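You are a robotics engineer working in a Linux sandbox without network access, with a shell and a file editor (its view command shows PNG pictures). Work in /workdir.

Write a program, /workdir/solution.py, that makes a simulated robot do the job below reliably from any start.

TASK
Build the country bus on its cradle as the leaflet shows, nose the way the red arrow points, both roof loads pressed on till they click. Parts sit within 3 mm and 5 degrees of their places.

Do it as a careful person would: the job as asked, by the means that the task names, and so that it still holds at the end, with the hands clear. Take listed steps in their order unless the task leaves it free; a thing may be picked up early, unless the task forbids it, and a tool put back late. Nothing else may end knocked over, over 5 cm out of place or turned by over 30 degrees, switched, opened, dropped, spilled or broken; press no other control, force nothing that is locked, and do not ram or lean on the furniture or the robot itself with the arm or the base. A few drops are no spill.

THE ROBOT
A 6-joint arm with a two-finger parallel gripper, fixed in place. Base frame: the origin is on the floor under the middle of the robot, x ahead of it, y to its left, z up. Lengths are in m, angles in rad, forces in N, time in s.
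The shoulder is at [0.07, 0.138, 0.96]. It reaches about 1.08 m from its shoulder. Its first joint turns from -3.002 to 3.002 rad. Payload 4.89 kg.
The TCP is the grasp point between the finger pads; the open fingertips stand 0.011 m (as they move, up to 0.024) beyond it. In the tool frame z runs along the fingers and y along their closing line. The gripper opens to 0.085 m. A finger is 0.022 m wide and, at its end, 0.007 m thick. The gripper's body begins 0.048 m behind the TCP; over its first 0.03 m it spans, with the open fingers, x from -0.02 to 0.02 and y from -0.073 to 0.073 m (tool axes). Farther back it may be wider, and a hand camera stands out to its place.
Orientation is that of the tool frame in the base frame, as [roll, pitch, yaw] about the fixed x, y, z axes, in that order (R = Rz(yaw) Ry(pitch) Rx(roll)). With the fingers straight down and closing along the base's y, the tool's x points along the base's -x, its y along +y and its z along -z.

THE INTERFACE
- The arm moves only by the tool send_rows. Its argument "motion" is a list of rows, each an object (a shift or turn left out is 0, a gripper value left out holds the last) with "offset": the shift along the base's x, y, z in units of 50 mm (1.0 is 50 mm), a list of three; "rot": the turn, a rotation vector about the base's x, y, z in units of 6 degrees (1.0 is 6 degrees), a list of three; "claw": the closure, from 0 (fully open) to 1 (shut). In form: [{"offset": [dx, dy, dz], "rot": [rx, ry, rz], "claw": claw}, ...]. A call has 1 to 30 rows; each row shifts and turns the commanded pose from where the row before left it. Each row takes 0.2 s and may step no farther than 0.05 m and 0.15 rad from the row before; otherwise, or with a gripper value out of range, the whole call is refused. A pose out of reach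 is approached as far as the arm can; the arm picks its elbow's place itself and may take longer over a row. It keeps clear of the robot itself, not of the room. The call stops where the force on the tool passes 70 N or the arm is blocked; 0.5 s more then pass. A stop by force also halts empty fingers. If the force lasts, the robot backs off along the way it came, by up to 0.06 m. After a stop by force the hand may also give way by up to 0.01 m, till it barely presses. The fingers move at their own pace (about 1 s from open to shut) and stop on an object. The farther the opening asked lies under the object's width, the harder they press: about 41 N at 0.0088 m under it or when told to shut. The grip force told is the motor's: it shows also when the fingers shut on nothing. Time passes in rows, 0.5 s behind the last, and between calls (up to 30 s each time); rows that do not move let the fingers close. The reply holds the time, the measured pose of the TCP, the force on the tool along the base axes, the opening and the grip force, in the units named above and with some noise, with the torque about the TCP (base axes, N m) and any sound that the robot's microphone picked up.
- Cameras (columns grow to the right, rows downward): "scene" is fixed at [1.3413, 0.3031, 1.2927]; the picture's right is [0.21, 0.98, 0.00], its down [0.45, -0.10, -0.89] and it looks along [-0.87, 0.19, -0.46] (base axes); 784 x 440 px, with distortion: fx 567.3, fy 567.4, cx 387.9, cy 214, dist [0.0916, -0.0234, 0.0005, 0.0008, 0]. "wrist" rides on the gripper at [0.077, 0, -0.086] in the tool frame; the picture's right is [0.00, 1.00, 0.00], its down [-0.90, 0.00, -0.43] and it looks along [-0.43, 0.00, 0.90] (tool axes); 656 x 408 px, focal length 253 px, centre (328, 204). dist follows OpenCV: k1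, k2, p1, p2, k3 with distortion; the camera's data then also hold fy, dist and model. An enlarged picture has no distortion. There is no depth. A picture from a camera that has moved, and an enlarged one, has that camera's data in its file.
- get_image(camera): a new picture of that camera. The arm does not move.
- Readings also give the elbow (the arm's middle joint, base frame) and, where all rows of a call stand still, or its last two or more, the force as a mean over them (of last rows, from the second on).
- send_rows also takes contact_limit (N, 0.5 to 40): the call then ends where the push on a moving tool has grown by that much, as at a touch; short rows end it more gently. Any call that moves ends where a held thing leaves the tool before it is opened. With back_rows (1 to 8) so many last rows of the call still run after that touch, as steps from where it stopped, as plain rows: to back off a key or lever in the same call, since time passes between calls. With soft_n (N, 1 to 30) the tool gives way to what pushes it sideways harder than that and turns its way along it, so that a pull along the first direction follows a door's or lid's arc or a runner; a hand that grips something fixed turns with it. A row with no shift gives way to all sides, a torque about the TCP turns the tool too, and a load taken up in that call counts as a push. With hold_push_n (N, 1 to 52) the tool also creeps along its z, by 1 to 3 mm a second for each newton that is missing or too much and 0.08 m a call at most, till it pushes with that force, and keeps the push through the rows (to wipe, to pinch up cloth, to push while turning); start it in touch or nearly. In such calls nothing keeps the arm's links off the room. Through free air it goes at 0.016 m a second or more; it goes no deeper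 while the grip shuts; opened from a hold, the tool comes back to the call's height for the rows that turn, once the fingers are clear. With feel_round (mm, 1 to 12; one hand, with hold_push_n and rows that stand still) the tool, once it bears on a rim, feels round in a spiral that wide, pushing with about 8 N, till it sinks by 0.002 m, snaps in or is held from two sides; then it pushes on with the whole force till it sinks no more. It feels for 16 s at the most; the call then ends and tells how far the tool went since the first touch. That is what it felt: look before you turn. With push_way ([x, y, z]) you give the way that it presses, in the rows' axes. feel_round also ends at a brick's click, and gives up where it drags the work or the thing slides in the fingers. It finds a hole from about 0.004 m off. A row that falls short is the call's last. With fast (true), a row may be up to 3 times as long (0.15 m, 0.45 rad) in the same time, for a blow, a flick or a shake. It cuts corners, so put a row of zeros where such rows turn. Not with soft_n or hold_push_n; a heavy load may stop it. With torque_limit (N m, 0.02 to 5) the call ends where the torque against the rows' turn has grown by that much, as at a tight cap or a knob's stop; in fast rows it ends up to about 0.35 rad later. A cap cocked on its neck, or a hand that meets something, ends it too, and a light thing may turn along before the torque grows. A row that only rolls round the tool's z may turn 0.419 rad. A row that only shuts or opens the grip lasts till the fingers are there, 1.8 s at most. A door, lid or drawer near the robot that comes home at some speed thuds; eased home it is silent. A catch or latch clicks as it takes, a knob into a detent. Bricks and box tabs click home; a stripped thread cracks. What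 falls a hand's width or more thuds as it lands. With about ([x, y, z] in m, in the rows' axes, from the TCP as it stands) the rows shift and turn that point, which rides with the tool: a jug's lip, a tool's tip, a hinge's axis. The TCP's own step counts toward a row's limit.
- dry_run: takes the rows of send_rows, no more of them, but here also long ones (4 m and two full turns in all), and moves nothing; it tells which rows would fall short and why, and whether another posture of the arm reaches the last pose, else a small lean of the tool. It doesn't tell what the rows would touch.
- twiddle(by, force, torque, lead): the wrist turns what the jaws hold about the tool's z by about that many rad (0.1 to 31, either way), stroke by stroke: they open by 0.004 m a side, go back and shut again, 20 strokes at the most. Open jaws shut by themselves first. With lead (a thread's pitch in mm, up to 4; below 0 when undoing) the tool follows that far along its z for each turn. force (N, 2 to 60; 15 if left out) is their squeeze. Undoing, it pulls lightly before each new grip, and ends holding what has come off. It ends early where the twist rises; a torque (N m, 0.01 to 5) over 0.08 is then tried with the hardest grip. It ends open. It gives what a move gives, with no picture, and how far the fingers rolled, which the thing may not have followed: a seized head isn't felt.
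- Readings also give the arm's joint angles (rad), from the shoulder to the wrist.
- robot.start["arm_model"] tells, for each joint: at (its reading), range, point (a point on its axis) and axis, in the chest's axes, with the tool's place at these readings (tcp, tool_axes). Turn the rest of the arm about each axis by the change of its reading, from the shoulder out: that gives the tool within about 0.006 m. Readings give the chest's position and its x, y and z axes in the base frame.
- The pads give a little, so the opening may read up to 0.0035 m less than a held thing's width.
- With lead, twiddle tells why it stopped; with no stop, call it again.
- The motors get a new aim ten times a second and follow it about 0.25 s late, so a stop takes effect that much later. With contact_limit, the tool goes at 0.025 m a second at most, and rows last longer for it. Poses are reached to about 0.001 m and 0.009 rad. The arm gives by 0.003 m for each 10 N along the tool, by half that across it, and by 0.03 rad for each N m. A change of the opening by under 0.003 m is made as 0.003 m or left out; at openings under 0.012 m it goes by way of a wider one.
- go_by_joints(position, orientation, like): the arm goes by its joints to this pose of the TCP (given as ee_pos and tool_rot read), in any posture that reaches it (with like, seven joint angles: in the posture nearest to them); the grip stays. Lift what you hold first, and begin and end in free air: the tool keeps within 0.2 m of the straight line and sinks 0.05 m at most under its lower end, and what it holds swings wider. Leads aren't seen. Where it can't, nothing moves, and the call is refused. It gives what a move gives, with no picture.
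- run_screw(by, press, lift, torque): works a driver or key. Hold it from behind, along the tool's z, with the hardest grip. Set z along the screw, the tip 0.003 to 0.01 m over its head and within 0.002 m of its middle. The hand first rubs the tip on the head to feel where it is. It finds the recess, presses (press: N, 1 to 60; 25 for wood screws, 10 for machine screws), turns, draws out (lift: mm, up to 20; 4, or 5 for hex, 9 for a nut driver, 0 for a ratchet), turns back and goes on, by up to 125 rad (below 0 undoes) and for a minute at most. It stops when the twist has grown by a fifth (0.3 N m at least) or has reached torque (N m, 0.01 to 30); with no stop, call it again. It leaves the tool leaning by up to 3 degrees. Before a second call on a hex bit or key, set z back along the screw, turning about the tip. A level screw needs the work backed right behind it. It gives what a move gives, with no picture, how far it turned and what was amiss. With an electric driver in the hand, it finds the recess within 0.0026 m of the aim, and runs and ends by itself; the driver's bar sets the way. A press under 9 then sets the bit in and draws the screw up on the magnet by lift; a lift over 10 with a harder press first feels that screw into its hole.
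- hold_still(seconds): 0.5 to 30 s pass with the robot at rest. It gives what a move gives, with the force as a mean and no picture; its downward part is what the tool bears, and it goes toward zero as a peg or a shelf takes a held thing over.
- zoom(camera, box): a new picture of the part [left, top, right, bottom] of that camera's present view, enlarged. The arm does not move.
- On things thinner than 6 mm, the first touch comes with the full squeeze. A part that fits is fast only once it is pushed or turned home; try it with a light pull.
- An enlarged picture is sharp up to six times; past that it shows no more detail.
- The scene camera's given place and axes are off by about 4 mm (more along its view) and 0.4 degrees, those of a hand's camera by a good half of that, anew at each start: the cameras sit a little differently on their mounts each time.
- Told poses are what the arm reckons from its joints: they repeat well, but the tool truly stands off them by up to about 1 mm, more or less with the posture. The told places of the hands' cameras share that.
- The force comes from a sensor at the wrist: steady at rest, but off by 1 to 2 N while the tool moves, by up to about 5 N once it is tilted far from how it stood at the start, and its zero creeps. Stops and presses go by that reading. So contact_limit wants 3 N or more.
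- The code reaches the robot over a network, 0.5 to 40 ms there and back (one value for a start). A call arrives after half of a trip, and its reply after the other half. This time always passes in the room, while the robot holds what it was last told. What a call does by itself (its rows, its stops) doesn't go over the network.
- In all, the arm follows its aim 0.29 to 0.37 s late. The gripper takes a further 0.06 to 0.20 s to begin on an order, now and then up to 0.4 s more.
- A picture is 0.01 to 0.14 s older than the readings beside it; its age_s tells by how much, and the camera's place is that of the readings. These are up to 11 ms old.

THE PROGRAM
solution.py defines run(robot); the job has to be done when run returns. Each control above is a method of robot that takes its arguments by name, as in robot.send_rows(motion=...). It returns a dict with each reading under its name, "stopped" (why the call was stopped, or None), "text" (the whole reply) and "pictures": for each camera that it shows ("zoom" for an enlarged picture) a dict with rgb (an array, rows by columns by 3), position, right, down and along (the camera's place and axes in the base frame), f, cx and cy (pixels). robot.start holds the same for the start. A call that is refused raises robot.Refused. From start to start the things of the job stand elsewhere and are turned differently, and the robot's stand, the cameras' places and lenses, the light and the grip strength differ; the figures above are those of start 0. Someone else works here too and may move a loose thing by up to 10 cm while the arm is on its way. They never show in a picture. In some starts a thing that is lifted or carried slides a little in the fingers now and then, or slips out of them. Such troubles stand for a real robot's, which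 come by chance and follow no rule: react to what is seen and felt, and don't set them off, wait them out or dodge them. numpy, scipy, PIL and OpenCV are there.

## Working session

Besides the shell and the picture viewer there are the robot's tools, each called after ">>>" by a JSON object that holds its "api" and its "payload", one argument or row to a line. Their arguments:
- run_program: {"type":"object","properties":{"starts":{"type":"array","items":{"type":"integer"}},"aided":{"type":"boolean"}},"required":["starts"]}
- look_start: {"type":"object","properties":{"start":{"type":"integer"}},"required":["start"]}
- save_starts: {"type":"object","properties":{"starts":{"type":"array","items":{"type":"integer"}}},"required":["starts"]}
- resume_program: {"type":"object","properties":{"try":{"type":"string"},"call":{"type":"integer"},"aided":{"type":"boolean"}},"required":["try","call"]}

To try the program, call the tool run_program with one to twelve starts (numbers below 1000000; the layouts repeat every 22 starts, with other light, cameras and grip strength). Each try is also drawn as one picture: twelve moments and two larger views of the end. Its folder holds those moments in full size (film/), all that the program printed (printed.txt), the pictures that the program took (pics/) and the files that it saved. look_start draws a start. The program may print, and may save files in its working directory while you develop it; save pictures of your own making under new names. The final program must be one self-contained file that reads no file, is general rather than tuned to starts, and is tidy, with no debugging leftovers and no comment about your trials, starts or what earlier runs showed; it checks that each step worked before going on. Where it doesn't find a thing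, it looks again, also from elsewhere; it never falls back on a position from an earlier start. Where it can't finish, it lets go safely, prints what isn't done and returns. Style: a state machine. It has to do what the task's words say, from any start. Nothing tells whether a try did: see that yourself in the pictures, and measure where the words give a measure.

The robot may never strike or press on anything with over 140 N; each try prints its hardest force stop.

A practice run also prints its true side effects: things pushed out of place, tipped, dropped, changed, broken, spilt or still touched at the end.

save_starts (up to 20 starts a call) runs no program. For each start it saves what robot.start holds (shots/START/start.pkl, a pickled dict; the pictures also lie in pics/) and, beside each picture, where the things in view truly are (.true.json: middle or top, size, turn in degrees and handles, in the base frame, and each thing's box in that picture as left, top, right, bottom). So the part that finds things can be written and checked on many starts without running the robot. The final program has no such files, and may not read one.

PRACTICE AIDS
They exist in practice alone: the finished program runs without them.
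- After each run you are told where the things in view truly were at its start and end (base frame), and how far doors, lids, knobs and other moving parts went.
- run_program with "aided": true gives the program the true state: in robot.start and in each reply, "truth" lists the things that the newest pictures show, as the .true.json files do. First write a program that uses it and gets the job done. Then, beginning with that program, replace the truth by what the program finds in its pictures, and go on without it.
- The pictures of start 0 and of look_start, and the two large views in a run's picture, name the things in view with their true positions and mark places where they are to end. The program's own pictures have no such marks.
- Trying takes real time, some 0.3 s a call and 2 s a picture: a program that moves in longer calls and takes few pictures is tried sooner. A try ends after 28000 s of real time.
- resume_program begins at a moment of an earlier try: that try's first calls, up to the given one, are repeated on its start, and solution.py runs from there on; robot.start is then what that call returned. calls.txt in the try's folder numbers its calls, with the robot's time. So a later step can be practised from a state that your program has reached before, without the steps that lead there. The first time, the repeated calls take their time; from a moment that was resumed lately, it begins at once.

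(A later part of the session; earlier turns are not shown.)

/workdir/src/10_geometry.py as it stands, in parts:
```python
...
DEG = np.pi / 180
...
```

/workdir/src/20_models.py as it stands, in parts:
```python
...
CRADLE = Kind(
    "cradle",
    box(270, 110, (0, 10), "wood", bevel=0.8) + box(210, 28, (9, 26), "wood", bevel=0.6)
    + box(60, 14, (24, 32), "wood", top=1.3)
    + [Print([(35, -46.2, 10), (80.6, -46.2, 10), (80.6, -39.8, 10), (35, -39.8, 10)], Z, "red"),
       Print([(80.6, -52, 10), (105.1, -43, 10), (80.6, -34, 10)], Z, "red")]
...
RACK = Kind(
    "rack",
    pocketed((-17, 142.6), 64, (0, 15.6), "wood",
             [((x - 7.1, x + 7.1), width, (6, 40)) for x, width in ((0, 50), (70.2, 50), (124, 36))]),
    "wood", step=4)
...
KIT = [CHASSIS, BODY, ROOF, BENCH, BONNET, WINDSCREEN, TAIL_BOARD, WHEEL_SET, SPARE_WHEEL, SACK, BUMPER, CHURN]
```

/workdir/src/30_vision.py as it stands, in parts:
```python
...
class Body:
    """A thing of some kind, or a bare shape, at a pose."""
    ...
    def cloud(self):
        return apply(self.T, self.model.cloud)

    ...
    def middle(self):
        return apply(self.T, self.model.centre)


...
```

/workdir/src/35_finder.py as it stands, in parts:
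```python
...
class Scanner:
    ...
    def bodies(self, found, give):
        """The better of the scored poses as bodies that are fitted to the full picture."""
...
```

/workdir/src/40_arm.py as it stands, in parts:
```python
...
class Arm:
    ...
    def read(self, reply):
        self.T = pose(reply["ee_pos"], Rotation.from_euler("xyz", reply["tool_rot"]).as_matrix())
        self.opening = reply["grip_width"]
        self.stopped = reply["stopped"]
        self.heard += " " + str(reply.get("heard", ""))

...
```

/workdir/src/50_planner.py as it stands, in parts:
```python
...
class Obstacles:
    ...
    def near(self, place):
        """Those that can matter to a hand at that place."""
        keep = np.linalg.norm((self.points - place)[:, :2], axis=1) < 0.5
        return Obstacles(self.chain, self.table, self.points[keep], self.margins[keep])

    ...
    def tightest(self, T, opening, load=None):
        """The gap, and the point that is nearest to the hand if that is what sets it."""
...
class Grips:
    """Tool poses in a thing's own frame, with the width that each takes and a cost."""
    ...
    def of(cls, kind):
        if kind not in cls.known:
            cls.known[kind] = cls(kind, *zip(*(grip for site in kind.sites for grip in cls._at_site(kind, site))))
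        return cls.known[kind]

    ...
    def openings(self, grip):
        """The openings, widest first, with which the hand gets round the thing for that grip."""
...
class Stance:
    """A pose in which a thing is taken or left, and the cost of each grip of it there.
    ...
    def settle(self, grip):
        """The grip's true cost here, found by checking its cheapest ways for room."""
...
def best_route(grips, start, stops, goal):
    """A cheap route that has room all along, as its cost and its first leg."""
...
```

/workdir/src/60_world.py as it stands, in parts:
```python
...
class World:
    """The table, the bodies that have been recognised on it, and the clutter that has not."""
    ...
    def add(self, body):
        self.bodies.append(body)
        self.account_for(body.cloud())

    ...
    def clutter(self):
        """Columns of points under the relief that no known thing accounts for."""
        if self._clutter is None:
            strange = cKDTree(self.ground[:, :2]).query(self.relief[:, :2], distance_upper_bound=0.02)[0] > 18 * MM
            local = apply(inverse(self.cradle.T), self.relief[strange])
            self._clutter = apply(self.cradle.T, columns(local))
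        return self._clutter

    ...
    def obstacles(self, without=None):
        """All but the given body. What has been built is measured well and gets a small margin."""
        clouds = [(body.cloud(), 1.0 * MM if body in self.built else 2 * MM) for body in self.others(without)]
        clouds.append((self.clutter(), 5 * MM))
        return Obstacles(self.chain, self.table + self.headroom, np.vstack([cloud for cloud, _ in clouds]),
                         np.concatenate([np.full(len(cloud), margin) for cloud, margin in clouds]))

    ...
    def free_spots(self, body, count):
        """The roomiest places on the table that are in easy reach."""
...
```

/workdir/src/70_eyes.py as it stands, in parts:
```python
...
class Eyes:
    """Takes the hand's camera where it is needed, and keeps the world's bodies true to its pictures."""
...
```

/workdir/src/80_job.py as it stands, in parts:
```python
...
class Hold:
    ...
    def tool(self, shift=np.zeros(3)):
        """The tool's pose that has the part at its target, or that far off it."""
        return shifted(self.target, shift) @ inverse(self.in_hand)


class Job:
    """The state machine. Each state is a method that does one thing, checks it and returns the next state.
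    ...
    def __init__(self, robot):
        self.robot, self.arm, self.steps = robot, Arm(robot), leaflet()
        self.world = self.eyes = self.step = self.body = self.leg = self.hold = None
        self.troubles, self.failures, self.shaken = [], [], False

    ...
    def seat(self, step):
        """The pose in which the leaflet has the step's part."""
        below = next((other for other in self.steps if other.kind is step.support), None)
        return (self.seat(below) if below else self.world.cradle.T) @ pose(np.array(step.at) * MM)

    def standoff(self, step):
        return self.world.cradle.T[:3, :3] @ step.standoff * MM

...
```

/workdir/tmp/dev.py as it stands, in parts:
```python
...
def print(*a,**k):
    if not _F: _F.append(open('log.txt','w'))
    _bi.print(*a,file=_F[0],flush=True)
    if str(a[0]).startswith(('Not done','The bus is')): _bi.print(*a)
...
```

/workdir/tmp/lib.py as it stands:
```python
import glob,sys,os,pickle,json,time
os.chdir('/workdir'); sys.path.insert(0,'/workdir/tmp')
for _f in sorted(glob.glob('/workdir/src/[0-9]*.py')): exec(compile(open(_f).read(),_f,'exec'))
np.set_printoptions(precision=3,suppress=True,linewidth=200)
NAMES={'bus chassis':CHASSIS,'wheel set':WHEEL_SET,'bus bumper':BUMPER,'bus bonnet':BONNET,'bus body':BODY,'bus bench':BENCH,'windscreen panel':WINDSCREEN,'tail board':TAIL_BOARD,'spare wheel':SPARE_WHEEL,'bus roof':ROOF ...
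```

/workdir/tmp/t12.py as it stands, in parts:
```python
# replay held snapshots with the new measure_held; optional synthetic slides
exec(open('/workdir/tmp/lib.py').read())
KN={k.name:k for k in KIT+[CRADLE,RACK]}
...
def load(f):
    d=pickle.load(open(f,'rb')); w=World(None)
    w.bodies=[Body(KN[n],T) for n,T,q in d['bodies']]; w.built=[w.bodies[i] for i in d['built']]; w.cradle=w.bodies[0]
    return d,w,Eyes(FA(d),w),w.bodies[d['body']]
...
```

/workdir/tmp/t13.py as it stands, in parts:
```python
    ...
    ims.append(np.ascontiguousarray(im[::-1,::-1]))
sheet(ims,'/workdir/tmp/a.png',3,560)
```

>>> {"api": "run_program", "payload": {
  "starts": [104,105,106,107]
}}

```text
start 104: the program ran to its end; ended at 853 s after 571 calls; force stops 0; side effects: none; picture: runs/016_start104/film.png
truly, at the start (base frame, m): bus chassis middle [0.454, 0.474, 0.759], turned 170.0 degrees; wheel set middle [0.222, 0.673, 0.76], turned 133.0 degrees; wheel set middle [0.378, 0.335, 0.76], turned 43.0 degrees; bus bumper middle [0.409, 0.68, 0.747], turned 41.0 degrees; bus bonnet middle [0.263, 0.455, 0.754], turned 92.0 degrees; bus body middle [0.847, 0.455, 0.755], turned -83.0 degrees; bus bench middle [0.712, 0.46, 0.761], turned -150.0 degrees; bus bench middle [0.499, 0.38, 0.761], turned -116.0 degrees; bus bench middle [0.516, 0.693, 0.761], turned 24.0 degrees; windscreen panel middle [0.623, 0.565, 0.78], turned 0.0 degrees; tail board middle [0.672, 0.305, 0.774], turned 6.0 degrees; spare wheel middle [0.582, 0.594, 0.756], turned 90.0 degrees; bus roof middle [0.105, 0.588, 0.753], turned -88.0 degrees; toy milk churn middle [0.67, 0.659, 0.753], turned -80.0 degrees; toy coffee sack middle [0.835, 0.682, 0.757], turned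 -142.0 degrees; baluster middle [0.018, 0.61, 0.765], turned 0.0 degrees
truly, at the end (base frame, m): bus chassis middle [0.431, 0.575, 0.785], turned 0.0 degrees; wheel set middle [0.362, 0.575, 0.776], turned 0.0 degrees; wheel set middle [0.516, 0.575, 0.776], turned 180.0 degrees; bus bumper middle [0.542, 0.575, 0.784], turned 0.0 degrees; bus bonnet middle [0.518, 0.575, 0.811], turned 0.0 degrees; bus body middle [0.399, 0.575, 0.812], turned 180.0 degrees; bus bench middle [0.441, 0.575, 0.827], turned 0.0 degrees; bus bench middle [0.399, 0.575, 0.827], turned 0.0 degrees; bus bench middle [0.357, 0.575, 0.827], turned 0.0 degrees; windscreen panel middle [0.478, 0.575, 0.84], turned 0.0 degrees; tail board middle [0.312, 0.575, 0.84], turned 0.0 degrees; spare wheel middle [0.308, 0.575, 0.833], turned 0.0 degrees; bus roof middle [0.399, 0.575, 0.881], turned 0.0 degrees; toy milk churn middle [0.429, 0.575, 0.898], turned -88.0 degrees; toy coffee sack middle [0.359, 0.576, 0.897], turned 91.0 degrees; leaflet middle [0.431, 0.865, 0.873], turned -4.0 degrees
The bus is built.

start 105: the program ran to its end; ended at 1027 s after 626 calls; force stops 0; side effects: none; picture: runs/016_start105/film.png
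truly, at the start (base frame, m): bus chassis middle [0.386, 0.469, 0.759], turned 2.0 degrees; wheel set middle [0.345, 0.335, 0.76], turned 12.0 degrees; wheel set middle [0.066, 0.587, 0.76], turned -176.0 degrees; bus bumper middle [0.171, 0.588, 0.747], turned 135.0 degrees; bus bonnet middle [0.167, 0.393, 0.754], turned -146.0 degrees; bus body middle [0.804, 0.608, 0.755], turned -96.0 degrees; bus bench middle [0.64, 0.489, 0.761], turned 65.0 degrees; bus bench middle [0.847, 0.426, 0.761], turned 163.0 degrees; bus bench middle [0.427, 0.388, 0.761], turned 136.0 degrees; windscreen panel middle [0.573, 0.565, 0.78], turned 0.0 degrees; tail board middle [0.567, 0.373, 0.774], turned 114.0 degrees; spare wheel middle [0.683, 0.783, 0.755], turned -50.0 degrees; bus roof middle [0.117, 0.772, 0.753], turned 91.0 degrees; toy milk churn middle [0.64, 0.35, 0.753], turned 80.0 degrees; toy coffee sack middle [0.521, 0.691, 0.757], turned 54.0 degrees
truly, at the end (base frame, m): bus chassis middle [0.38, 0.575, 0.785], turned 0.0 degrees; wheel set middle [0.313, 0.575, 0.776], turned -180.0 degrees; wheel set middle [0.466, 0.575, 0.776], turned -180.0 degrees; bus bumper middle [0.492, 0.575, 0.784], turned 0.0 degrees; bus bonnet middle [0.468, 0.575, 0.811], turned 0.0 degrees; bus body middle [0.349, 0.575, 0.812], turned 0.0 degrees; bus bench middle [0.349, 0.575, 0.827], turned 0.0 degrees; bus bench middle [0.391, 0.574, 0.827], turned 0.0 degrees; bus bench middle [0.307, 0.575, 0.827], turned 0.0 degrees; windscreen panel middle [0.428, 0.574, 0.84], turned 0.0 degrees; tail board middle [0.262, 0.575, 0.84], turned 0.0 degrees; spare wheel middle [0.525, 0.409, 0.746], turned 168.0 degrees; bus roof middle [0.117, 0.772, 0.753], turned 91.0 degrees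; toy milk churn middle [0.64, 0.35, 0.753], turned 80.0 degrees; toy coffee sack middle [0.521, 0.691, 0.757], turned 54.0 degrees; lacquer tin middle [0.915, 0.51, 0.771], turned 0.0 degrees
Not done: spare wheel, roof, sack, churn

start 106: the program ran to its end; ended at 802 s after 547 calls; force stops 0; side effects: none; picture: runs/016_start106/film.png
truly, at the start (base frame, m): bus chassis middle [0.215, 0.567, 0.759], turned -41.0 degrees; wheel set middle [0.064, 0.492, 0.76], turned -65.0 degrees; wheel set middle [0.185, 0.464, 0.76], turned 29.0 degrees; bus bumper middle [0.217, 0.726, 0.747], turned -32.0 degrees; bus bonnet middle [0.008, 0.814, 0.754], turned 94.0 degrees; bus body middle [0.575, 0.219, 0.755], turned 45.0 degrees; bus bench middle [0.701, 0.487, 0.761], turned -96.0 degrees; bus bench middle [0.444, 0.344, 0.761], turned 126.0 degrees; bus bench middle [0.328, 0.44, 0.761], turned -18.0 degrees; windscreen panel middle [0.486, 0.454, 0.78], turned -45.0 degrees; tail board middle [0.36, 0.211, 0.774], turned 113.0 degrees; spare wheel middle [0.439, 0.617, 0.755], turned 99.0 degrees; bus roof middle [0.19, 0.871, 0.753], turned 60.0 degrees; toy milk churn middle [0.446, 0.185, 0.753], turned -55.0 degrees; toy coffee sack middle [0.411, 0.408, 0.757], turned 98.0 degrees; baluster middle [0.091, 0.914, 0.765], turned -45.0 degrees
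truly, at the end (base frame, m): bus chassis middle [0.356, 0.598, 0.785], turned -45.0 degrees; wheel set middle [0.417, 0.537, 0.776], turned 135.0 degrees; wheel set middle [0.309, 0.646, 0.776], turned -45.0 degrees; bus bumper middle [0.435, 0.519, 0.784], turned -45.0 degrees; bus bonnet middle [0.418, 0.536, 0.811], turned -45.0 degrees; bus body middle [0.335, 0.619, 0.812], turned -45.0 degrees; bus bench middle [0.365, 0.59, 0.827], turned -45.0 degrees; bus bench middle [0.335, 0.619, 0.827], turned -45.0 degrees; bus bench middle [0.305, 0.649, 0.827], turned -45.0 degrees; windscreen panel middle [0.391, 0.563, 0.84], turned 135.0 degrees; tail board middle [0.274, 0.681, 0.84], turned -45.0 degrees; bus roof middle [0.336, 0.62, 0.881], turned -45.0 degrees; toy milk churn middle [0.357, 0.599, 0.898], turned -159.0 degrees; toy coffee sack middle [0.307, 0.649, 0.897], turned -131.0 degrees; leaflet middle [0.5, 0.872, 0.873], turned -43.0 degrees
The bus is built.

start 107: the program ran to its end; ended at 730 s after 500 calls; force stops 0; side effects: none; picture: runs/016_start107/film.png
truly, at the start (base frame, m): bus chassis middle [0.357, 0.514, 0.759], turned -2.0 degrees; wheel set middle [0.215, 0.445, 0.76], turned 65.0 degrees; wheel set middle [0.163, 0.728, 0.76], turned -90.0 degrees; bus bumper middle [0.232, 0.731, 0.747], turned 16.0 degrees; bus bonnet middle [0.122, 0.554, 0.754], turned 173.0 degrees; bus body middle [0.731, 0.812, 0.755], turned -58.0 degrees; bus bench middle [0.712, 0.469, 0.761], turned 124.0 degrees; bus bench middle [0.374, 0.722, 0.761], turned 138.0 degrees; bus bench middle [0.343, 0.379, 0.761], turned -3.0 degrees; windscreen panel middle [0.523, 0.615, 0.78], turned 0.0 degrees; tail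 board middle [0.536, 0.533, 0.774], turned 152.0 degrees; spare wheel middle [0.481, 0.739, 0.755], turned 45.0 degrees; bus roof middle [0.033, 0.702, 0.753], turned 102.0 degrees; toy milk churn middle [0.553, 0.416, 0.753], turned 147.0 degrees; toy coffee sack middle [0.753, 0.61, 0.757], turned 121.0 degrees
truly, at the end (base frame, m): bus chassis middle [0.331, 0.625, 0.785], turned 0.0 degrees; wheel set middle [0.416, 0.625, 0.776], turned 180.0 degrees; wheel set middle [0.263, 0.625, 0.776], turned 0.0 degrees; bus bumper middle [0.442, 0.625, 0.784], turned 0.0 degrees; bus bonnet middle [0.418, 0.625, 0.811], turned 0.0 degrees; bus body middle [0.3, 0.625, 0.812], turned 180.0 degrees; bus bench middle [0.342, 0.624, 0.827], turned -1.0 degrees; bus bench middle [0.257, 0.624, 0.827], turned 0.0 degrees; bus bench middle [0.3, 0.625, 0.827], turned 0.0 degrees; windscreen panel middle [0.379, 0.624, 0.84], turned 0.0 degrees; tail board middle [0.213, 0.624, 0.84], turned 0.0 degrees; bus roof middle [0.3, 0.623, 0.881], turned 0.0 degrees; toy milk churn middle [0.33, 0.623, 0.898], turned -92.0 degrees; toy coffee sack middle [0.26, 0.623, 0.897], turned 112.0 degrees; leaflet middle [0.321, 0.915, 0.873], turned 4.0 degrees
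The bus is built.
```

```bash
cd /workdir; grep -n "spare" runs/016_start105/log.txt | head -1; awk '/inspect spare/{p=1} p' runs/016_start105/log.txt | cut -c1-175 | awk '{k=$0; gsub(/[-0-9.\[\]# ]/,"",k); c[k]++; if (c[k]<=4) print}' | head -60; for s in 104 106 107; do echo == $s; grep -E "TROUBLE|snug|forget|review|left the" runs/016_start$s/log.txt | cut -c1-150 | grep -v "  review [^b]"; done
```

```text
3:[ 103.4 #121]   inspect spare wheel False q 0.30 [ 57.56 584.96 754.22] up [-0.  1.  0.] cpu 1.0
[ 103.4 #121]   inspect spare wheel False q 0.30 [ 57.56 584.96 754.22] up [-0.  1.  0.] cpu 1.0
[ 122.8 #133]   mount [ 0.38  2.78 -0.31  0.13  0.29 -0.12] cradle [380.09 574.75 739.2 ] -0.01
[ 122.8 #133] survey  -> find cpu 22.3 cradle:0.77 chassis:0.62 body:0.67 bench:0.70 bench:0.77 bench:0.60 tail board:0.67 wheel set:0.64 sack:0.67 churn:0.64 rack:0.54 bonnet
[ 125.6 #136]   inspect chassis True q 0.70 [385.54 468.77 756.85] up [ 0. -0.  1.] cpu 0.7
[ 125.6 #136] plan chassis -> pick cpu 0.5 w35 c0.0+0.0+0.0 lean 0>0 open 49 seat=True
[ 137.7 #140] pick TROUBLE the chassis is not where it was
pick: the chassis is not where it was
[ 139.7 #141] recover chassis -> find cpu 0.0 
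[ 142.1 #144]   inspect chassis True q 0.67 [441.38 477.11 757.28] up [0. 0. 1.] cpu 0.8
[ 142.1 #144] plan chassis -> pick cpu 0.1 w35 c0.0+0.0+0.0 lean 0>0 open 49 seat=True
[ 151.4 #150] pick chassis -> carry cpu 0.1 opening 34.9 of 35.0
[ 154.3 #153]   held q 0.63 [-0.09 -0.55 -0.14 -0.23 -0.06 -0.13] slip [ 0.02  0.04 -0.06] cpu 0.3
[ 156.5 #156]   held q 0.61 [-0.14 -0.69  0.02 -0.3  -0.13 -0.14] slip [ 0.08 -0.08  0.05] cpu 0.3
[ 159.0 #157] insert chassis -> release cpu 0.0 [-0.49  0.27 -0.24  0.1   0.35 -0.04]
[ 162.2 #161] verify chassis -> accept cpu 0.1 [-0.26  0.1  -0.29 -0.22  0.37 -0.04] q 0.57
The chassis is in place.
[ 165.9 #164]   inspect wheel set True q 0.71 [345.02 335.1  758.81] up [1. 0. 0.] cpu 0.3
[ 165.9 #164] plan wheel set -> pick cpu 0.2 w58 c0.0+0.0+0.0 lean 0>0 open 72 seat=True
[ 179.7 #170] pick wheel set -> carry cpu 0.2 opening 58.0 of 58.0
[ 187.4 #174]   held q 0.75 [ 0.25 -0.18  0.16 -0.05 -0.   -0.21] slip [ 0.    0.08 -0.09] cpu 0.4
[ 190.0 #177]   held q 0.76 [ 0.2  -0.26 -0.04 -0.06 -0.   -0.2 ] slip [-0.02 -0.03 -0.02] cpu 0.4
[ 195.3 #178] insert wheel set -> release cpu 0.0 [-0.04  0.49  0.11 -0.03 -0.11  0.03]
[ 198.7 #182] verify wheel set -> accept cpu 0.2 [ 0.22  0.34 -0.31 -0.06 -0.    0.02] q 0.74
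The wheel set is in place.
[ 203.3 #185]   inspect wheel set True q 0.78 [ 65.54 587.   758.38] up [ 1. -0. -0.] cpu 0.3
[ 203.3 #185] plan wheel set -> pick cpu 0.2 w58 c0.0+0.0+0.0 lean 0>0 open 72 seat=True
[ 212.1 #191] pick wheel set -> carry cpu 0.1 opening 58.0 of 58.0
[ 226.4 #198]    stop: row 21: touch 5.0 F [ 0.  -0.3  0.8] w 0.058 
[ 226.4 #198] insert wheel set -> release cpu 0.0 [ 0.    0.16 -0.44 -0.14 -0.   -0.01]
[ 229.8 #202] verify wheel set -> accept cpu 0.2 [ 0.18  0.3  -0.73 -0.2  -0.    0.02] q 0.74
The wheel set is in place.
[ 234.6 #205]   inspect bumper True q 0.67 [170.55 587.65 746.31] up [-0.  0.  1.] cpu 0.5
[ 234.6 #205] plan bumper -> pick cpu 0.7 w56 c0.7+0.1+0.0 lean 0>0 open 70 seat=True
[ 250.3 #212] pick bumper -> carry cpu 0.2 opening 56.2 of 56.0
[ 266.5 #220] insert bumper -> release cpu 0.0 [-0.77 -0.04 -0.77  0.3  -0.37 -0.11]
[ 269.7 #224] verify bumper -> accept cpu 0.2 [-0.38  0.   -1.37  0.14  0.35 -0.03] q 0.62
The bumper is in place.
[ 274.9 #227]   inspect bonnet True q 0.75 [166.27 392.82 752.05] up [0. 0. 1.] cpu 0.7
[ 274.9 #227] plan bonnet -> pick cpu 0.2 w40 c0.0+0.0+0.0 lean 0>0 open 54 seat=True
[ 288.6 #233] pick bonnet -> carry cpu 0.2 opening 40.0 of 40.0
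[ 299.8 #240]    stop: row 6: touch 5.0 F [ 0.3 -0.2 -0.3] w 0.04 
[ 301.5 #241] insert bonnet -> release cpu 0.0 [-0.72  0.33 -0.65 -0.05 -0.01  0.26]
[ 304.7 #245] verify bonnet -> accept cpu 0.2 [-0.63  0.25 -0.84  0.04  0.14 -0.02] q 0.70
The bonnet is in place.
[ 308.3 #248]   inspect body True q 0.68 [804.65 608.57 753.65] up [-0.   -0.01  1.  ] cpu 0.8
[ 308.3 #248] plan body -> pick cpu 5.1 w58 c0.7+1.6+0.2 lean 20>20 open 63 seat=True
[ 325.6 #254] pick body -> carry cpu 0.2 opening 58.0 of 58.0
[ 337.6 #261]    stop: row 7: touch 5.0 F [-1.3  0.   0.2] w 0.058 
[ 337.6 #261] insert body -> release cpu 0.0 [-0.9  -0.52 -0.12 -0.05  0.01  0.28]
[ 341.0 #265] verify body -> accept cpu 0.2 [-0.29 -0.66 -0.83 -0.12 -0.03  0.24] q 0.67
The body is in place.
[ 344.8 #268]   inspect bench True q 0.71 [426.14 387.85 760.  ] up [-0.01 -0.    1.  ] cpu 0.4
[ 344.8 #268] plan bench -> pick cpu 0.2 w6 c0.2+0.0+0.0 lean 0>0 open 20 seat=True
[ 357.5 #274] pick bench -> carry cpu 0.1 opening 6.1 of 5.6
[ 370.2 #281]    stop: row 13: touch 5.0 F [ 0.3 -0.3  0.6] w 0.0061 
[ 370.2 #281] insert bench -> release cpu 0.0 [ 0.42 -0.3  -0.62  0.02  0.02  0.16]
[ 373.4 #285] verify bench -> accept cpu 0.3 [ 0.42 -0.63 -0.3  -0.17 -0.46  0.74] q 0.58
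The bench is in place.
[ 378.7 #288]   inspect bench True q 0.73 [639.83 488.53 760.04] up [-0. -0.  1.] cpu 0.5
[ 378.7 #288] plan bench -> pick cpu 0.1 w6 c0.2+0.0+0.0 lean 0>0 open 20 seat=True
== 104
[ 382.3 #283] align TROUBLE the bench can't be lined up
[ 414.7 #305]    stop: row 6: the held thing left the tool None F [-0.1 -0.8  0.3] w 0.0 
[ 414.7 #305] carry TROUBLE the arm stopped: stopped in row 6: the held thing left the tool; the commanded pose is now the measured one
carry: the arm stopped: stopped in row 6: the held thing left the tool; the commanded pose is now the measured one
[ 414.7 #305]   forget bench [700.41 466.19 874.08]
[ 776.9 #528] find churn -> snug cpu 0.0 
[ 776.9 #528] snug TROUBLE there is no clear way to press there
snug: there is no clear way to press there
[ 779.2 #529] find churn -> snug cpu 0.0 
[ 779.2 #529] snug TROUBLE there is no clear way to press there
snug: there is no clear way to press there
[ 781.1 #530] find churn -> snug cpu 0.0 
[ 781.1 #530] snug TROUBLE there is no clear way to press there
snug: there is no clear way to press there
[ 783.0 #531] find churn -> snug cpu 0.0 
[ 783.0 #531] snug churn -> review cpu 0.0 (False, array([ 0.27,  0.2 , -1.78]))
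[ 795.0 #540]   review bumper [ 0.81  0.01  0.24 -1.19  2.24  0.12] q 0.44
[ 795.0 #540]   review bonnet [ 0.65  0.46 -0.24  0.07  0.06 -0.08] q 0.71
[ 795.0 #540]   review body [ 0.55  0.28  0.44  0.21 -0.   -0.3 ] q 0.44
[ 795.0 #540]   review bench [ 0.45 -0.42 -0.58 -1.14 -0.53  0.68] q 0.34
[ 795.0 #540]   review bench [-0.14 -0.44 -0.58 -1.51 -0.12  1.03] q 0.27
[ 795.0 #540]   review bench [ 0.24 -1.16 -0.8  -1.55  0.09  0.71] q 0.35
[ 849.2 #570] review churn -> finish cpu 24.1 
== 106
[ 275.7 #213]    stop: row 4: the held thing left the tool None F [ 0.3 -0.1 -0.2] w 0.046 
[ 275.7 #213] carry TROUBLE the arm stopped: stopped in row 4: the held thing left the tool; the commanded pose is now the measured one
carry: the arm stopped: stopped in row 4: the held thing left the tool; the commanded pose is now the measured one
[ 275.7 #213]   forget bumper [226.91 718.97 838.08]
[ 746.9 #517] find churn -> snug cpu 0.0 
[ 759.3 #522] snug churn -> review cpu 0.1 (False, array([-2.14,  2.1 , -0.98]))
[ 770.0 #531]   review bumper [-0.22 -0.11  0.69  0.73  2.12  0.27] q 0.41
[ 770.0 #531]   review bonnet [-0.36 -0.28 -0.42  0.05 -0.26 -0.01] q 0.75
[ 770.0 #531]   review body [0.01 0.04 0.24 0.24 0.04 0.09] q 0.45
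[ 770.0 #531]   review bench [-0.59 -0.66  0.02  0.01 -0.1   1.36] q 0.36
[ 770.0 #531]   review bench [ 0.47 -0.6  -0.51 -0.33 -0.25  1.22] q 0.30
[ 770.0 #531]   review bench [-0.19 -0.6  -1.17 -1.57 -0.4   0.44] q 0.43
[ 798.2 #546] review churn -> finish cpu 14.6 
== 107
[ 646.6 #457] find churn -> snug cpu 0.0 
[ 646.6 #457] snug TROUBLE there is no clear way to press there
snug: there is no clear way to press there
[ 649.0 #458] find churn -> snug cpu 0.0 
[ 649.0 #458] snug TROUBLE there is no clear way to press there
snug: there is no clear way to press there
[ 650.9 #459] find churn -> snug cpu 0.0 
[ 650.9 #459] snug TROUBLE there is no clear way to press there
snug: there is no clear way to press there
[ 652.9 #460] find churn -> snug cpu 0.0 
[ 652.9 #460] snug churn -> review cpu 0.0 (True, array([-0.23,  0.46, -2.01]))
[ 663.0 #469]   review bumper [ 1.24 -0.2  -0.04 -1.21  1.66 -0.67] q 0.50
[ 663.0 #469]   review bonnet [-0.26  0.51 -0.46  0.04  0.18  0.33] q 0.69
[ 663.0 #469]   review body [ 0.71 -0.04  0.22  0.21  0.01 -0.06] q 0.39
[ 663.0 #469]   review bench [-0.01 -0.84 -0.42 -0.62 -0.35  1.51] q 0.31
[ 663.0 #469]   review bench [ 1.15 -0.47 -1.22 -1.52 -0.56  1.6 ] q 0.23
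[ 663.0 #469]   review bench [ 0.48 -1.13 -1.19 -1.4  -0.07  0.12] q 0.26
[ 724.7 #499] review churn -> finish cpu 31.6 
```

```bash
cd /workdir; awk '/tail board is in|windscreen is in/{c++} c>=2' runs/016_start105/log.txt | cut -c1-165 | awk '{k=$0; gsub(/[-0-9.\[\]# ]/,"",k); c[k]++; if (c[k]<=5) print}' | head -50; grep "#2[6-8][0-9]\]" runs/016_start104/log.txt | cut -c1-150 | tail -12
```

```text
The windscreen is in place.
[ 541.2 #386]    stop: None None F [ 0.8 -0.2  0.2] w 0.0601 ["out of reach, approached as far as the arm can: row 23 (row 23: the arm would meet the robot's body; s
[ 553.6 #397]   inspect spare wheel False q 0.24 [-123.18  706.97  754.83] up [ 0.63  0.78 -0.  ] cpu 0.8
[ 564.3 #407]   track_down spare wheel True lacks False cpu 6.9
[ 569.7 #410]   inspect spare wheel True q 0.90 [682.86 783.02 754.55] up [ 0.  1. -0.] cpu 0.4
[ 569.7 #410] plan spare wheel -> make_room cpu 3.7 
[ 569.7 #410] make_room spare wheel -> drag cpu 0.0 
[ 590.5 #415] drag TROUBLE the fingertips did not meet the spare wheel
drag: the fingertips did not meet the spare wheel
[ 592.4 #416] recover spare wheel -> find cpu 0.0 
[ 597.0 #419]   inspect spare wheel True q 0.79 [683.1  783.39 754.55] up [0. 1. 0.] cpu 0.2
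[ 597.0 #419] plan spare wheel -> make_room cpu 3.0 
[ 597.0 #419] make_room spare wheel -> drag cpu 0.0 
[ 609.3 #423] drag TROUBLE the fingertips did not meet the spare wheel
drag: the fingertips did not meet the spare wheel
[ 611.1 #424] recover spare wheel -> find cpu 0.0 
[ 613.3 #427]   inspect spare wheel True q 0.80 [682.97 783.5  754.5 ] up [0. 1. 0.] cpu 0.2
[ 613.3 #427] plan spare wheel -> make_room cpu 2.9 
[ 613.3 #427] make_room spare wheel -> drag cpu 0.0 
[ 625.5 #431] drag TROUBLE the fingertips did not meet the spare wheel
drag: the fingertips did not meet the spare wheel
[ 627.4 #432] recover spare wheel -> find cpu 0.0 
[ 629.5 #435]   inspect spare wheel True q 0.79 [682.85 783.57 754.46] up [ 0.  1. -0.] cpu 0.3
[ 629.5 #435] plan spare wheel -> make_room cpu 3.2 
[ 629.5 #435] make_room spare wheel -> drag cpu 0.0 
[ 642.0 #439] drag TROUBLE the fingertips did not meet the spare wheel
drag: the fingertips did not meet the spare wheel
[ 643.9 #440] recover spare wheel -> find cpu 0.0 
[ 646.1 #443]   inspect spare wheel True q 0.86 [683.73 784.71 754.49] up [-0.  1. -0.] cpu 0.3
[ 646.1 #443] plan spare wheel -> make_room cpu 3.5 
[ 646.1 #443] make_room spare wheel -> drag cpu 0.0 
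[ 658.6 #447] drag TROUBLE the fingertips did not meet the spare wheel
drag: the fingertips did not meet the spare wheel
[ 660.5 #448] recover spare wheel -> find cpu 0.0 
[ 840.2 #523]    stop: row 10: touch 5.0 F [0.1 0.  2. ] w 0.0 
[ 844.8 #525] drag spare wheel -> find cpu 0.1 
[ 856.5 #532]    stop: row 10: touch 5.0 F [0.3 0.3 1.2] w 0.0 
[ 861.1 #534] drag spare wheel -> find cpu 0.1 
[ 863.2 #537] plan spare wheel -> pick cpu 6.1 w32 c0.7+1.3+0.9 lean 10>10 open 46 seat=False
[ 880.2 #543] pick spare wheel -> carry cpu 0.1 opening 32.0 of 31.8
[ 886.4 #546]   held q 0.80 [ 0.03  0.    0.13  0.02  0.07 -0.  ] slip [ 0.04 -0.03  0.02] cpu 0.3
[ 888.6 #549]   held q 0.72 [ 0.26  0.23  0.19 -0.01  0.09  0.  ] slip [0.11 0.14 0.14] cpu 0.2
[ 890.4 #550]    stop: row 5: touch 5.0 F [-0.7 -0.4  1.2] w 0.032 
[ 890.4 #550] insert spare wheel -> release cpu 0.0 [ 0.27  0.42 -0.31 -0.04 -0.38 -0.07]
[ 893.4 #552] release spare wheel -> find cpu 0.0 
[ 895.3 #555] plan spare wheel -> pick cpu 11.3 w32 c0.3+0.8+0.7 lean 0>0 open 46 seat=False
[ 919.8 #562] pick spare wheel -> carry cpu 0.1 opening 32.0 of 31.8
[ 921.5 #565]   held q 0.70 [-0.1  -0.11  0.05 -0.01  0.08 -0.  ] slip [ 0.04 -0.03 -0.04] cpu 0.2
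[ 923.7 #568]   held q 0.64 [-0.02  0.16  0.11  0.01  0.16 -0.  ] slip [0.01 0.06 0.03] cpu 0.2
[ 926.0 #569]    stop: row 5: touch 5.0 F [0.3 0.2 1.3] w 0.032 
[ 364.8 #264] pick bench -> carry cpu 0.1 opening 5.9 of 5.6
[ 370.4 #267]   held q 0.62 [-0.04 -0.35  1.71 -0.1   0.37  0.06] slip [ 0.05 -0.21 -0.04] cpu 0.6
[ 372.9 #270]   held q 0.73 [ 0.37 -0.51  0.   -0.1   0.03 -0.03] slip [-0.03 -0.16 -0.13] cpu 0.6
[ 374.8 #273]   held q 0.72 [-0.02 -0.29  1.74 -0.06  0.34  0.03] slip [-0.01 -0.24 -0.04] cpu 0.6
[ 376.6 #276]   held q 0.72 [ 0.43 -0.3   0.   -0.09  0.04 -0.01] slip [ 0.05 -0.17 -0.17] cpu 0.6
[ 378.6 #279]   held q 0.73 [-0.13 -0.19  1.69 -0.04  0.4  -0.09] slip [ 0.09 -0.39 -0.04] cpu 0.6
[ 380.4 #282]   held q 0.73 [ 0.41 -0.14  0.02 -0.06 -0.01 -0.07] slip [ 0.03 -0.36 -0.06] cpu 0.5
[ 382.3 #283] align TROUBLE the bench can't be lined up
[ 384.0 #284] recover bench -> carry cpu 0.0 
[ 385.6 #287]   held q 0.71 [ 0.54 -0.26  0.05 -0.11 -0.11 -0.  ] slip [-0.05 -0.22 -0.07] cpu 0.5
```

```bash
cd /workdir; ls runs/016_start105/snap | tail -32 | tr '\n' ' '; cat > tmp/pl.py <<'E'
exec(open('/workdir/tmp/lib.py').read())
KN={k.name:k for k in KIT+[CRADLE,RACK]}
class _R:
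    Refused=KeyError
def job_of(f):
    d=pickle.load(open(f,'rb')); r=pickle.load(open(os.path.dirname(f)+'/relief.pkl','rb'))
    rb=_R(); rb.start=r['start']; j=Job(rb); w=j.world=World(j.arm.chain); j.eyes=Eyes(j.arm,w)
    w.bodies=[Body(KN[n],T) for n,T,q in d['bodies']]; w.built=[w.bodies[i] for i in d['built']]; w.cradle=w.bodies[0]
    w.relief=r['relief'].astype(float); w.ground=d['ground'].astype(float); w.headroom=0
    j.arm.T,j.arm.opening=d['T'],d['opening']; j.failures=d['failures']
    for s,i in zip(j.steps,d['steps']): s.body=None if i is None else w.bodies[i]
    j.step=j.steps[d['step'].index(True)]; j.body=w.bodies[d['body']]
    return j
def topview(j,extra=(),name='tmp/a.png',S=900):
    w=j.world; im=np.full((int(1.25*S),int(1.5*S),3),255,np.uint8)
    px=lambda p:(int((p[0]+0.35)*S),int((1.1-p[1])*S))
    for p in w.clutter(): cv2.circle(im,px(p),2,(200,200,200) if p[2]<w.table+.08 else (90,90,90),-1)
    for b in w.bodies:
        for p in b.cloud()[::3]: cv2.circle(im,px(p),1,(0,0,255) if b is j.body else (0,150,0) if b in w.built else (200,100,0),-1)
    cv2.circle(im,px(w.chain.base),8,(0,0,0),2)
    for p in extra: cv2.circle(im,px(p),6,(255,0,255),2)
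    cv2.imwrite(name,im[:int(1.15*S)])
E
cat > tmp/t14.py <<'E'
exec(open('/workdir/tmp/pl.py').read())
j=job_of('runs/016_start105/snap/0410_plan.pkl'); body=j.body; seat=j.seat(j.step)
grips,ob=Grips.of(body.kind),j.world.obstacles(body)
start=Stance(grips,body.T,ob.near(body.middle())); goal=Stance(grips,seat,ob.near(seat[:3,3]),j.standoff(j.step))
print(len(grips.costs),np.isfinite(start.best).sum(),np.isfinite(goal.best).sum())
for st in (start,goal):
    ok=[g for g in np.flatnonzero(np.isfinite(st.best))[::3] if np.isfinite(st.settle(g))]
    print(len(ok),sorted({(round(grips.widths[g]*1e3),round(np.arccos(-st.tool(g)[0][2,2])/DEG/5)*5) for g in ok}))
stops=j.stops(grips); print(len(stops)); t=time.time(); print(best_route(grips,start,stops,goal)[0],time.time()-t)
topview(j,j.world.free_spots(body,3))
E
python tmp/t14.py
```

```text
0368_held.pkl 0410_plan.pkl 0419_plan.pkl 0427_plan.pkl 0435_plan.pkl 0443_plan.pkl 0452_plan.pkl 0461_plan.pkl 0469_plan.pkl 0478_plan.pkl 0487_plan.pkl 0495_plan.pkl 0503_plan.pkl 0511_plan.pkl 0519_plan.pkl 0528_plan.pkl 0537_plan.pkl 0546_held.pkl 0549_held.pkl 0555_plan.pkl 0565_held.pkl 0568_held.pkl 0574_plan.pkl 0583_held.pkl 0586_held.pkl 0592_plan.pkl 0601_held.pkl 0604_held.pkl 0610_plan.pkl 0619_held.pkl 0622_held.pkl relief.pkl 2880 1584 2816
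0 []
20 [(32, 20), (32, 30), (32, 40), (32, 60)]
21
inf 0.000217437744140625
```

View /workdir/tmp/a.png

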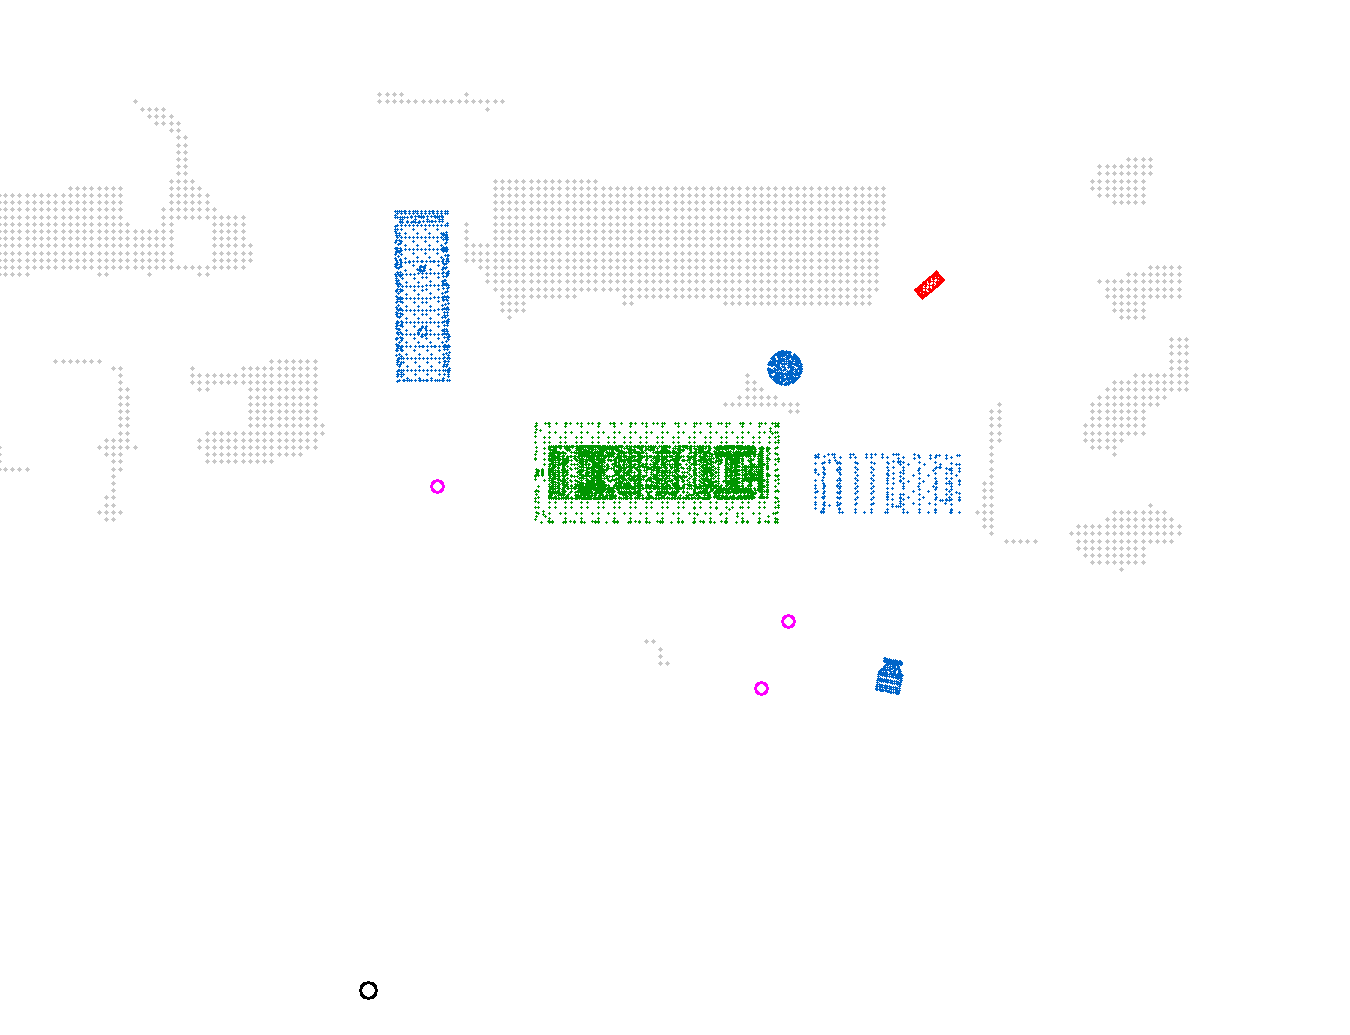

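```bash
cd /workdir; grep -E "#(5[3-9]|6[0-2])[0-9]\]" runs/016_start105/log.txt | grep -E "inspect|plan" | cut -c1-140; python - <<'E'
import json,glob
for f in sorted(glob.glob('shots/*/pics/*scene.true.json'))[:8]:
    d=json.load(open(f))
    for t in (d if isinstance(d,list) else d.get('things',d)):
        if isinstance(t,dict) and 'leaflet' in t.get('name',''): print(f[6:9],{k:v for k,v in t.items() if k!='box'})
E
ls runs/016_start105/film | head -20
```

```text
[ 863.2 #537]   inspect spare wheel True q 0.90 [660.85 730.84 745.28] up [ 1. -0.  0.] cpu 0.2
[ 863.2 #537] plan spare wheel -> pick cpu 6.1 w32 c0.7+1.3+0.9 lean 10>10 open 46 seat=False
[ 895.3 #555]   inspect spare wheel True q 0.89 [525.95 410.09 745.17] up [ 1. -0.  0.] cpu 0.2
[ 895.3 #555] plan spare wheel -> pick cpu 11.3 w32 c0.3+0.8+0.7 lean 0>0 open 46 seat=False
[ 931.3 #574]   inspect spare wheel True q 0.88 [525.87 409.18 745.06] up [ 1. -0.  0.] cpu 0.2
[ 931.3 #574] plan spare wheel -> pick cpu 10.9 w32 c0.3+0.9+0.7 lean 0>0 open 46 seat=False
[ 962.6 #592]   inspect spare wheel True q 0.87 [525.45 409.87 745.19] up [ 1. -0.  0.] cpu 0.2
[ 962.6 #592] plan spare wheel -> pick cpu 13.0 w32 c0.3+0.8+0.7 lean 0>0 open 46 seat=False
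[ 995.9 #610]   inspect spare wheel True q 0.88 [525.21 409.8  744.99] up [ 1. -0.  0.] cpu 0.2
[ 995.9 #610] plan spare wheel -> pick cpu 11.4 w32 c0.3+0.9+0.7 lean 0>0 open 46 seat=False
00_0s.png
01_40s.png
02_69s.png
03_118s.png
04_174s.png
05_221s.png
06_319s.png
07_400s.png
08_564s.png
09_785s.png
10_873s.png
11_1027s.png
```

```bash
cd /workdir; grep -l leaflet shots/*/pics/*.true.json | head -2; python - <<'E'
import json,glob
n=0
for f in sorted(glob.glob('shots/*/pics/*.true.json')):
    d=json.load(open(f))
    for t in (d if isinstance(d,list) else d.get('things',d)):
        if isinstance(t,dict) and 'leaflet' in t.get('name','') and n<3: n+=1; print(f,t)
E
python - <<'E'
import cv2
im=cv2.imread('/workdir/runs/016_start105/film/09_785s.png'); print(im.shape); cv2.imwrite('/workdir/tmp/a.png',im)
E
```

```text
shots/5/pics/000_scene.true.json
shots/5/pics/000_wrist.true.json
shots/5/pics/000_scene.true.json {'name': 'leaflet', 'centre': [0.43, 0.869, 0.873], 'size': [0.42, 0.193, 0.265], 'yaw': 5.0, 'tilt': 0, 'foot_top_z': [0.74, 1.005], 'box': [433, 81, 690, 287]}
shots/5/pics/000_wrist.true.json {'name': 'leaflet', 'centre': [0.43, 0.869, 0.873], 'size': [0.42, 0.193, 0.265], 'yaw': 5.0, 'tilt': 0, 'foot_top_z': [0.74, 1.005], 'box': [459, 48, 656, 408]}
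shots/6/pics/000_scene.true.json {'name': 'leaflet', 'centre': [0.326, 0.932, 0.873], 'size': [0.42, 0.193, 0.265], 'yaw': 0.0, 'tilt': 0, 'foot_top_z': [0.74, 1.005], 'box': [473, 115, 647, 270]}
(400, 640, 3)
```

View /workdir/tmp/a.png

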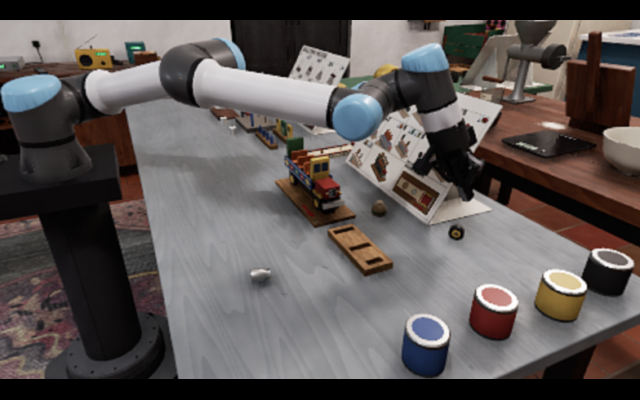

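```bash
cd /workdir; cat > tmp/t15.py <<'E'
exec(open('/workdir/tmp/pl.py').read())
j=job_of('runs/016_start105/snap/0410_plan.pkl'); w=j.world
def hm(P,S=900):
    im=np.zeros((int(0.55*S),int(0.9*S)),np.uint8)
    for p in P[np.argsort(P[:,2])]: cv2.circle(im,(int((p[0]-0.0)*S),int((1.1-p[1])*S)),3 if len(P)<60000 and P is not w.relief else 1,int(np.clip(30+(p[2]-w.table)*750,0,255)),-1)
    c=cv2.applyColorMap(im,cv2.COLORMAP_TURBO); c[im==0]=255
    p=j.body.middle(); cv2.circle(c,(int(p[0]*S),int((1.1-p[1])*S)),12,(0,0,0),2); return c
cv2.imwrite('tmp/a.png',np.hstack([hm(w.relief),hm(w.clutter())]))
body=j.body; grips,ob=Grips.of(body.kind),w.obstacles(body); st=Stance(grips,body.T,ob.near(body.middle()))
seen=set()
for g in np.argsort(st.best+grips.costs)[:400]:
    T=st.frames[np.argmin(st.costs[:,g])]@grips.poses[g]; r,c=st.obstacles.tightest(T,grips.widths[g]); k=(round(grips.widths[g]*1e3),round(np.arccos(-T[2,2])/DEG/5)*5,np.sign(T[2,0]))
    if k not in seen: seen.add(k); print(k,round(r*1e3,1),c,bool(grips.openings(g)))
E
python tmp/t15.py
```

```text
(12, 25, np.float64(-1.0)) -20.4 [0.624 0.803 0.834] True
(12, 30, np.float64(-1.0)) -16.5 [0.608 0.803 0.843] True
(12, 35, np.float64(-1.0)) -10.6 [0.616 0.803 0.834] True
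```

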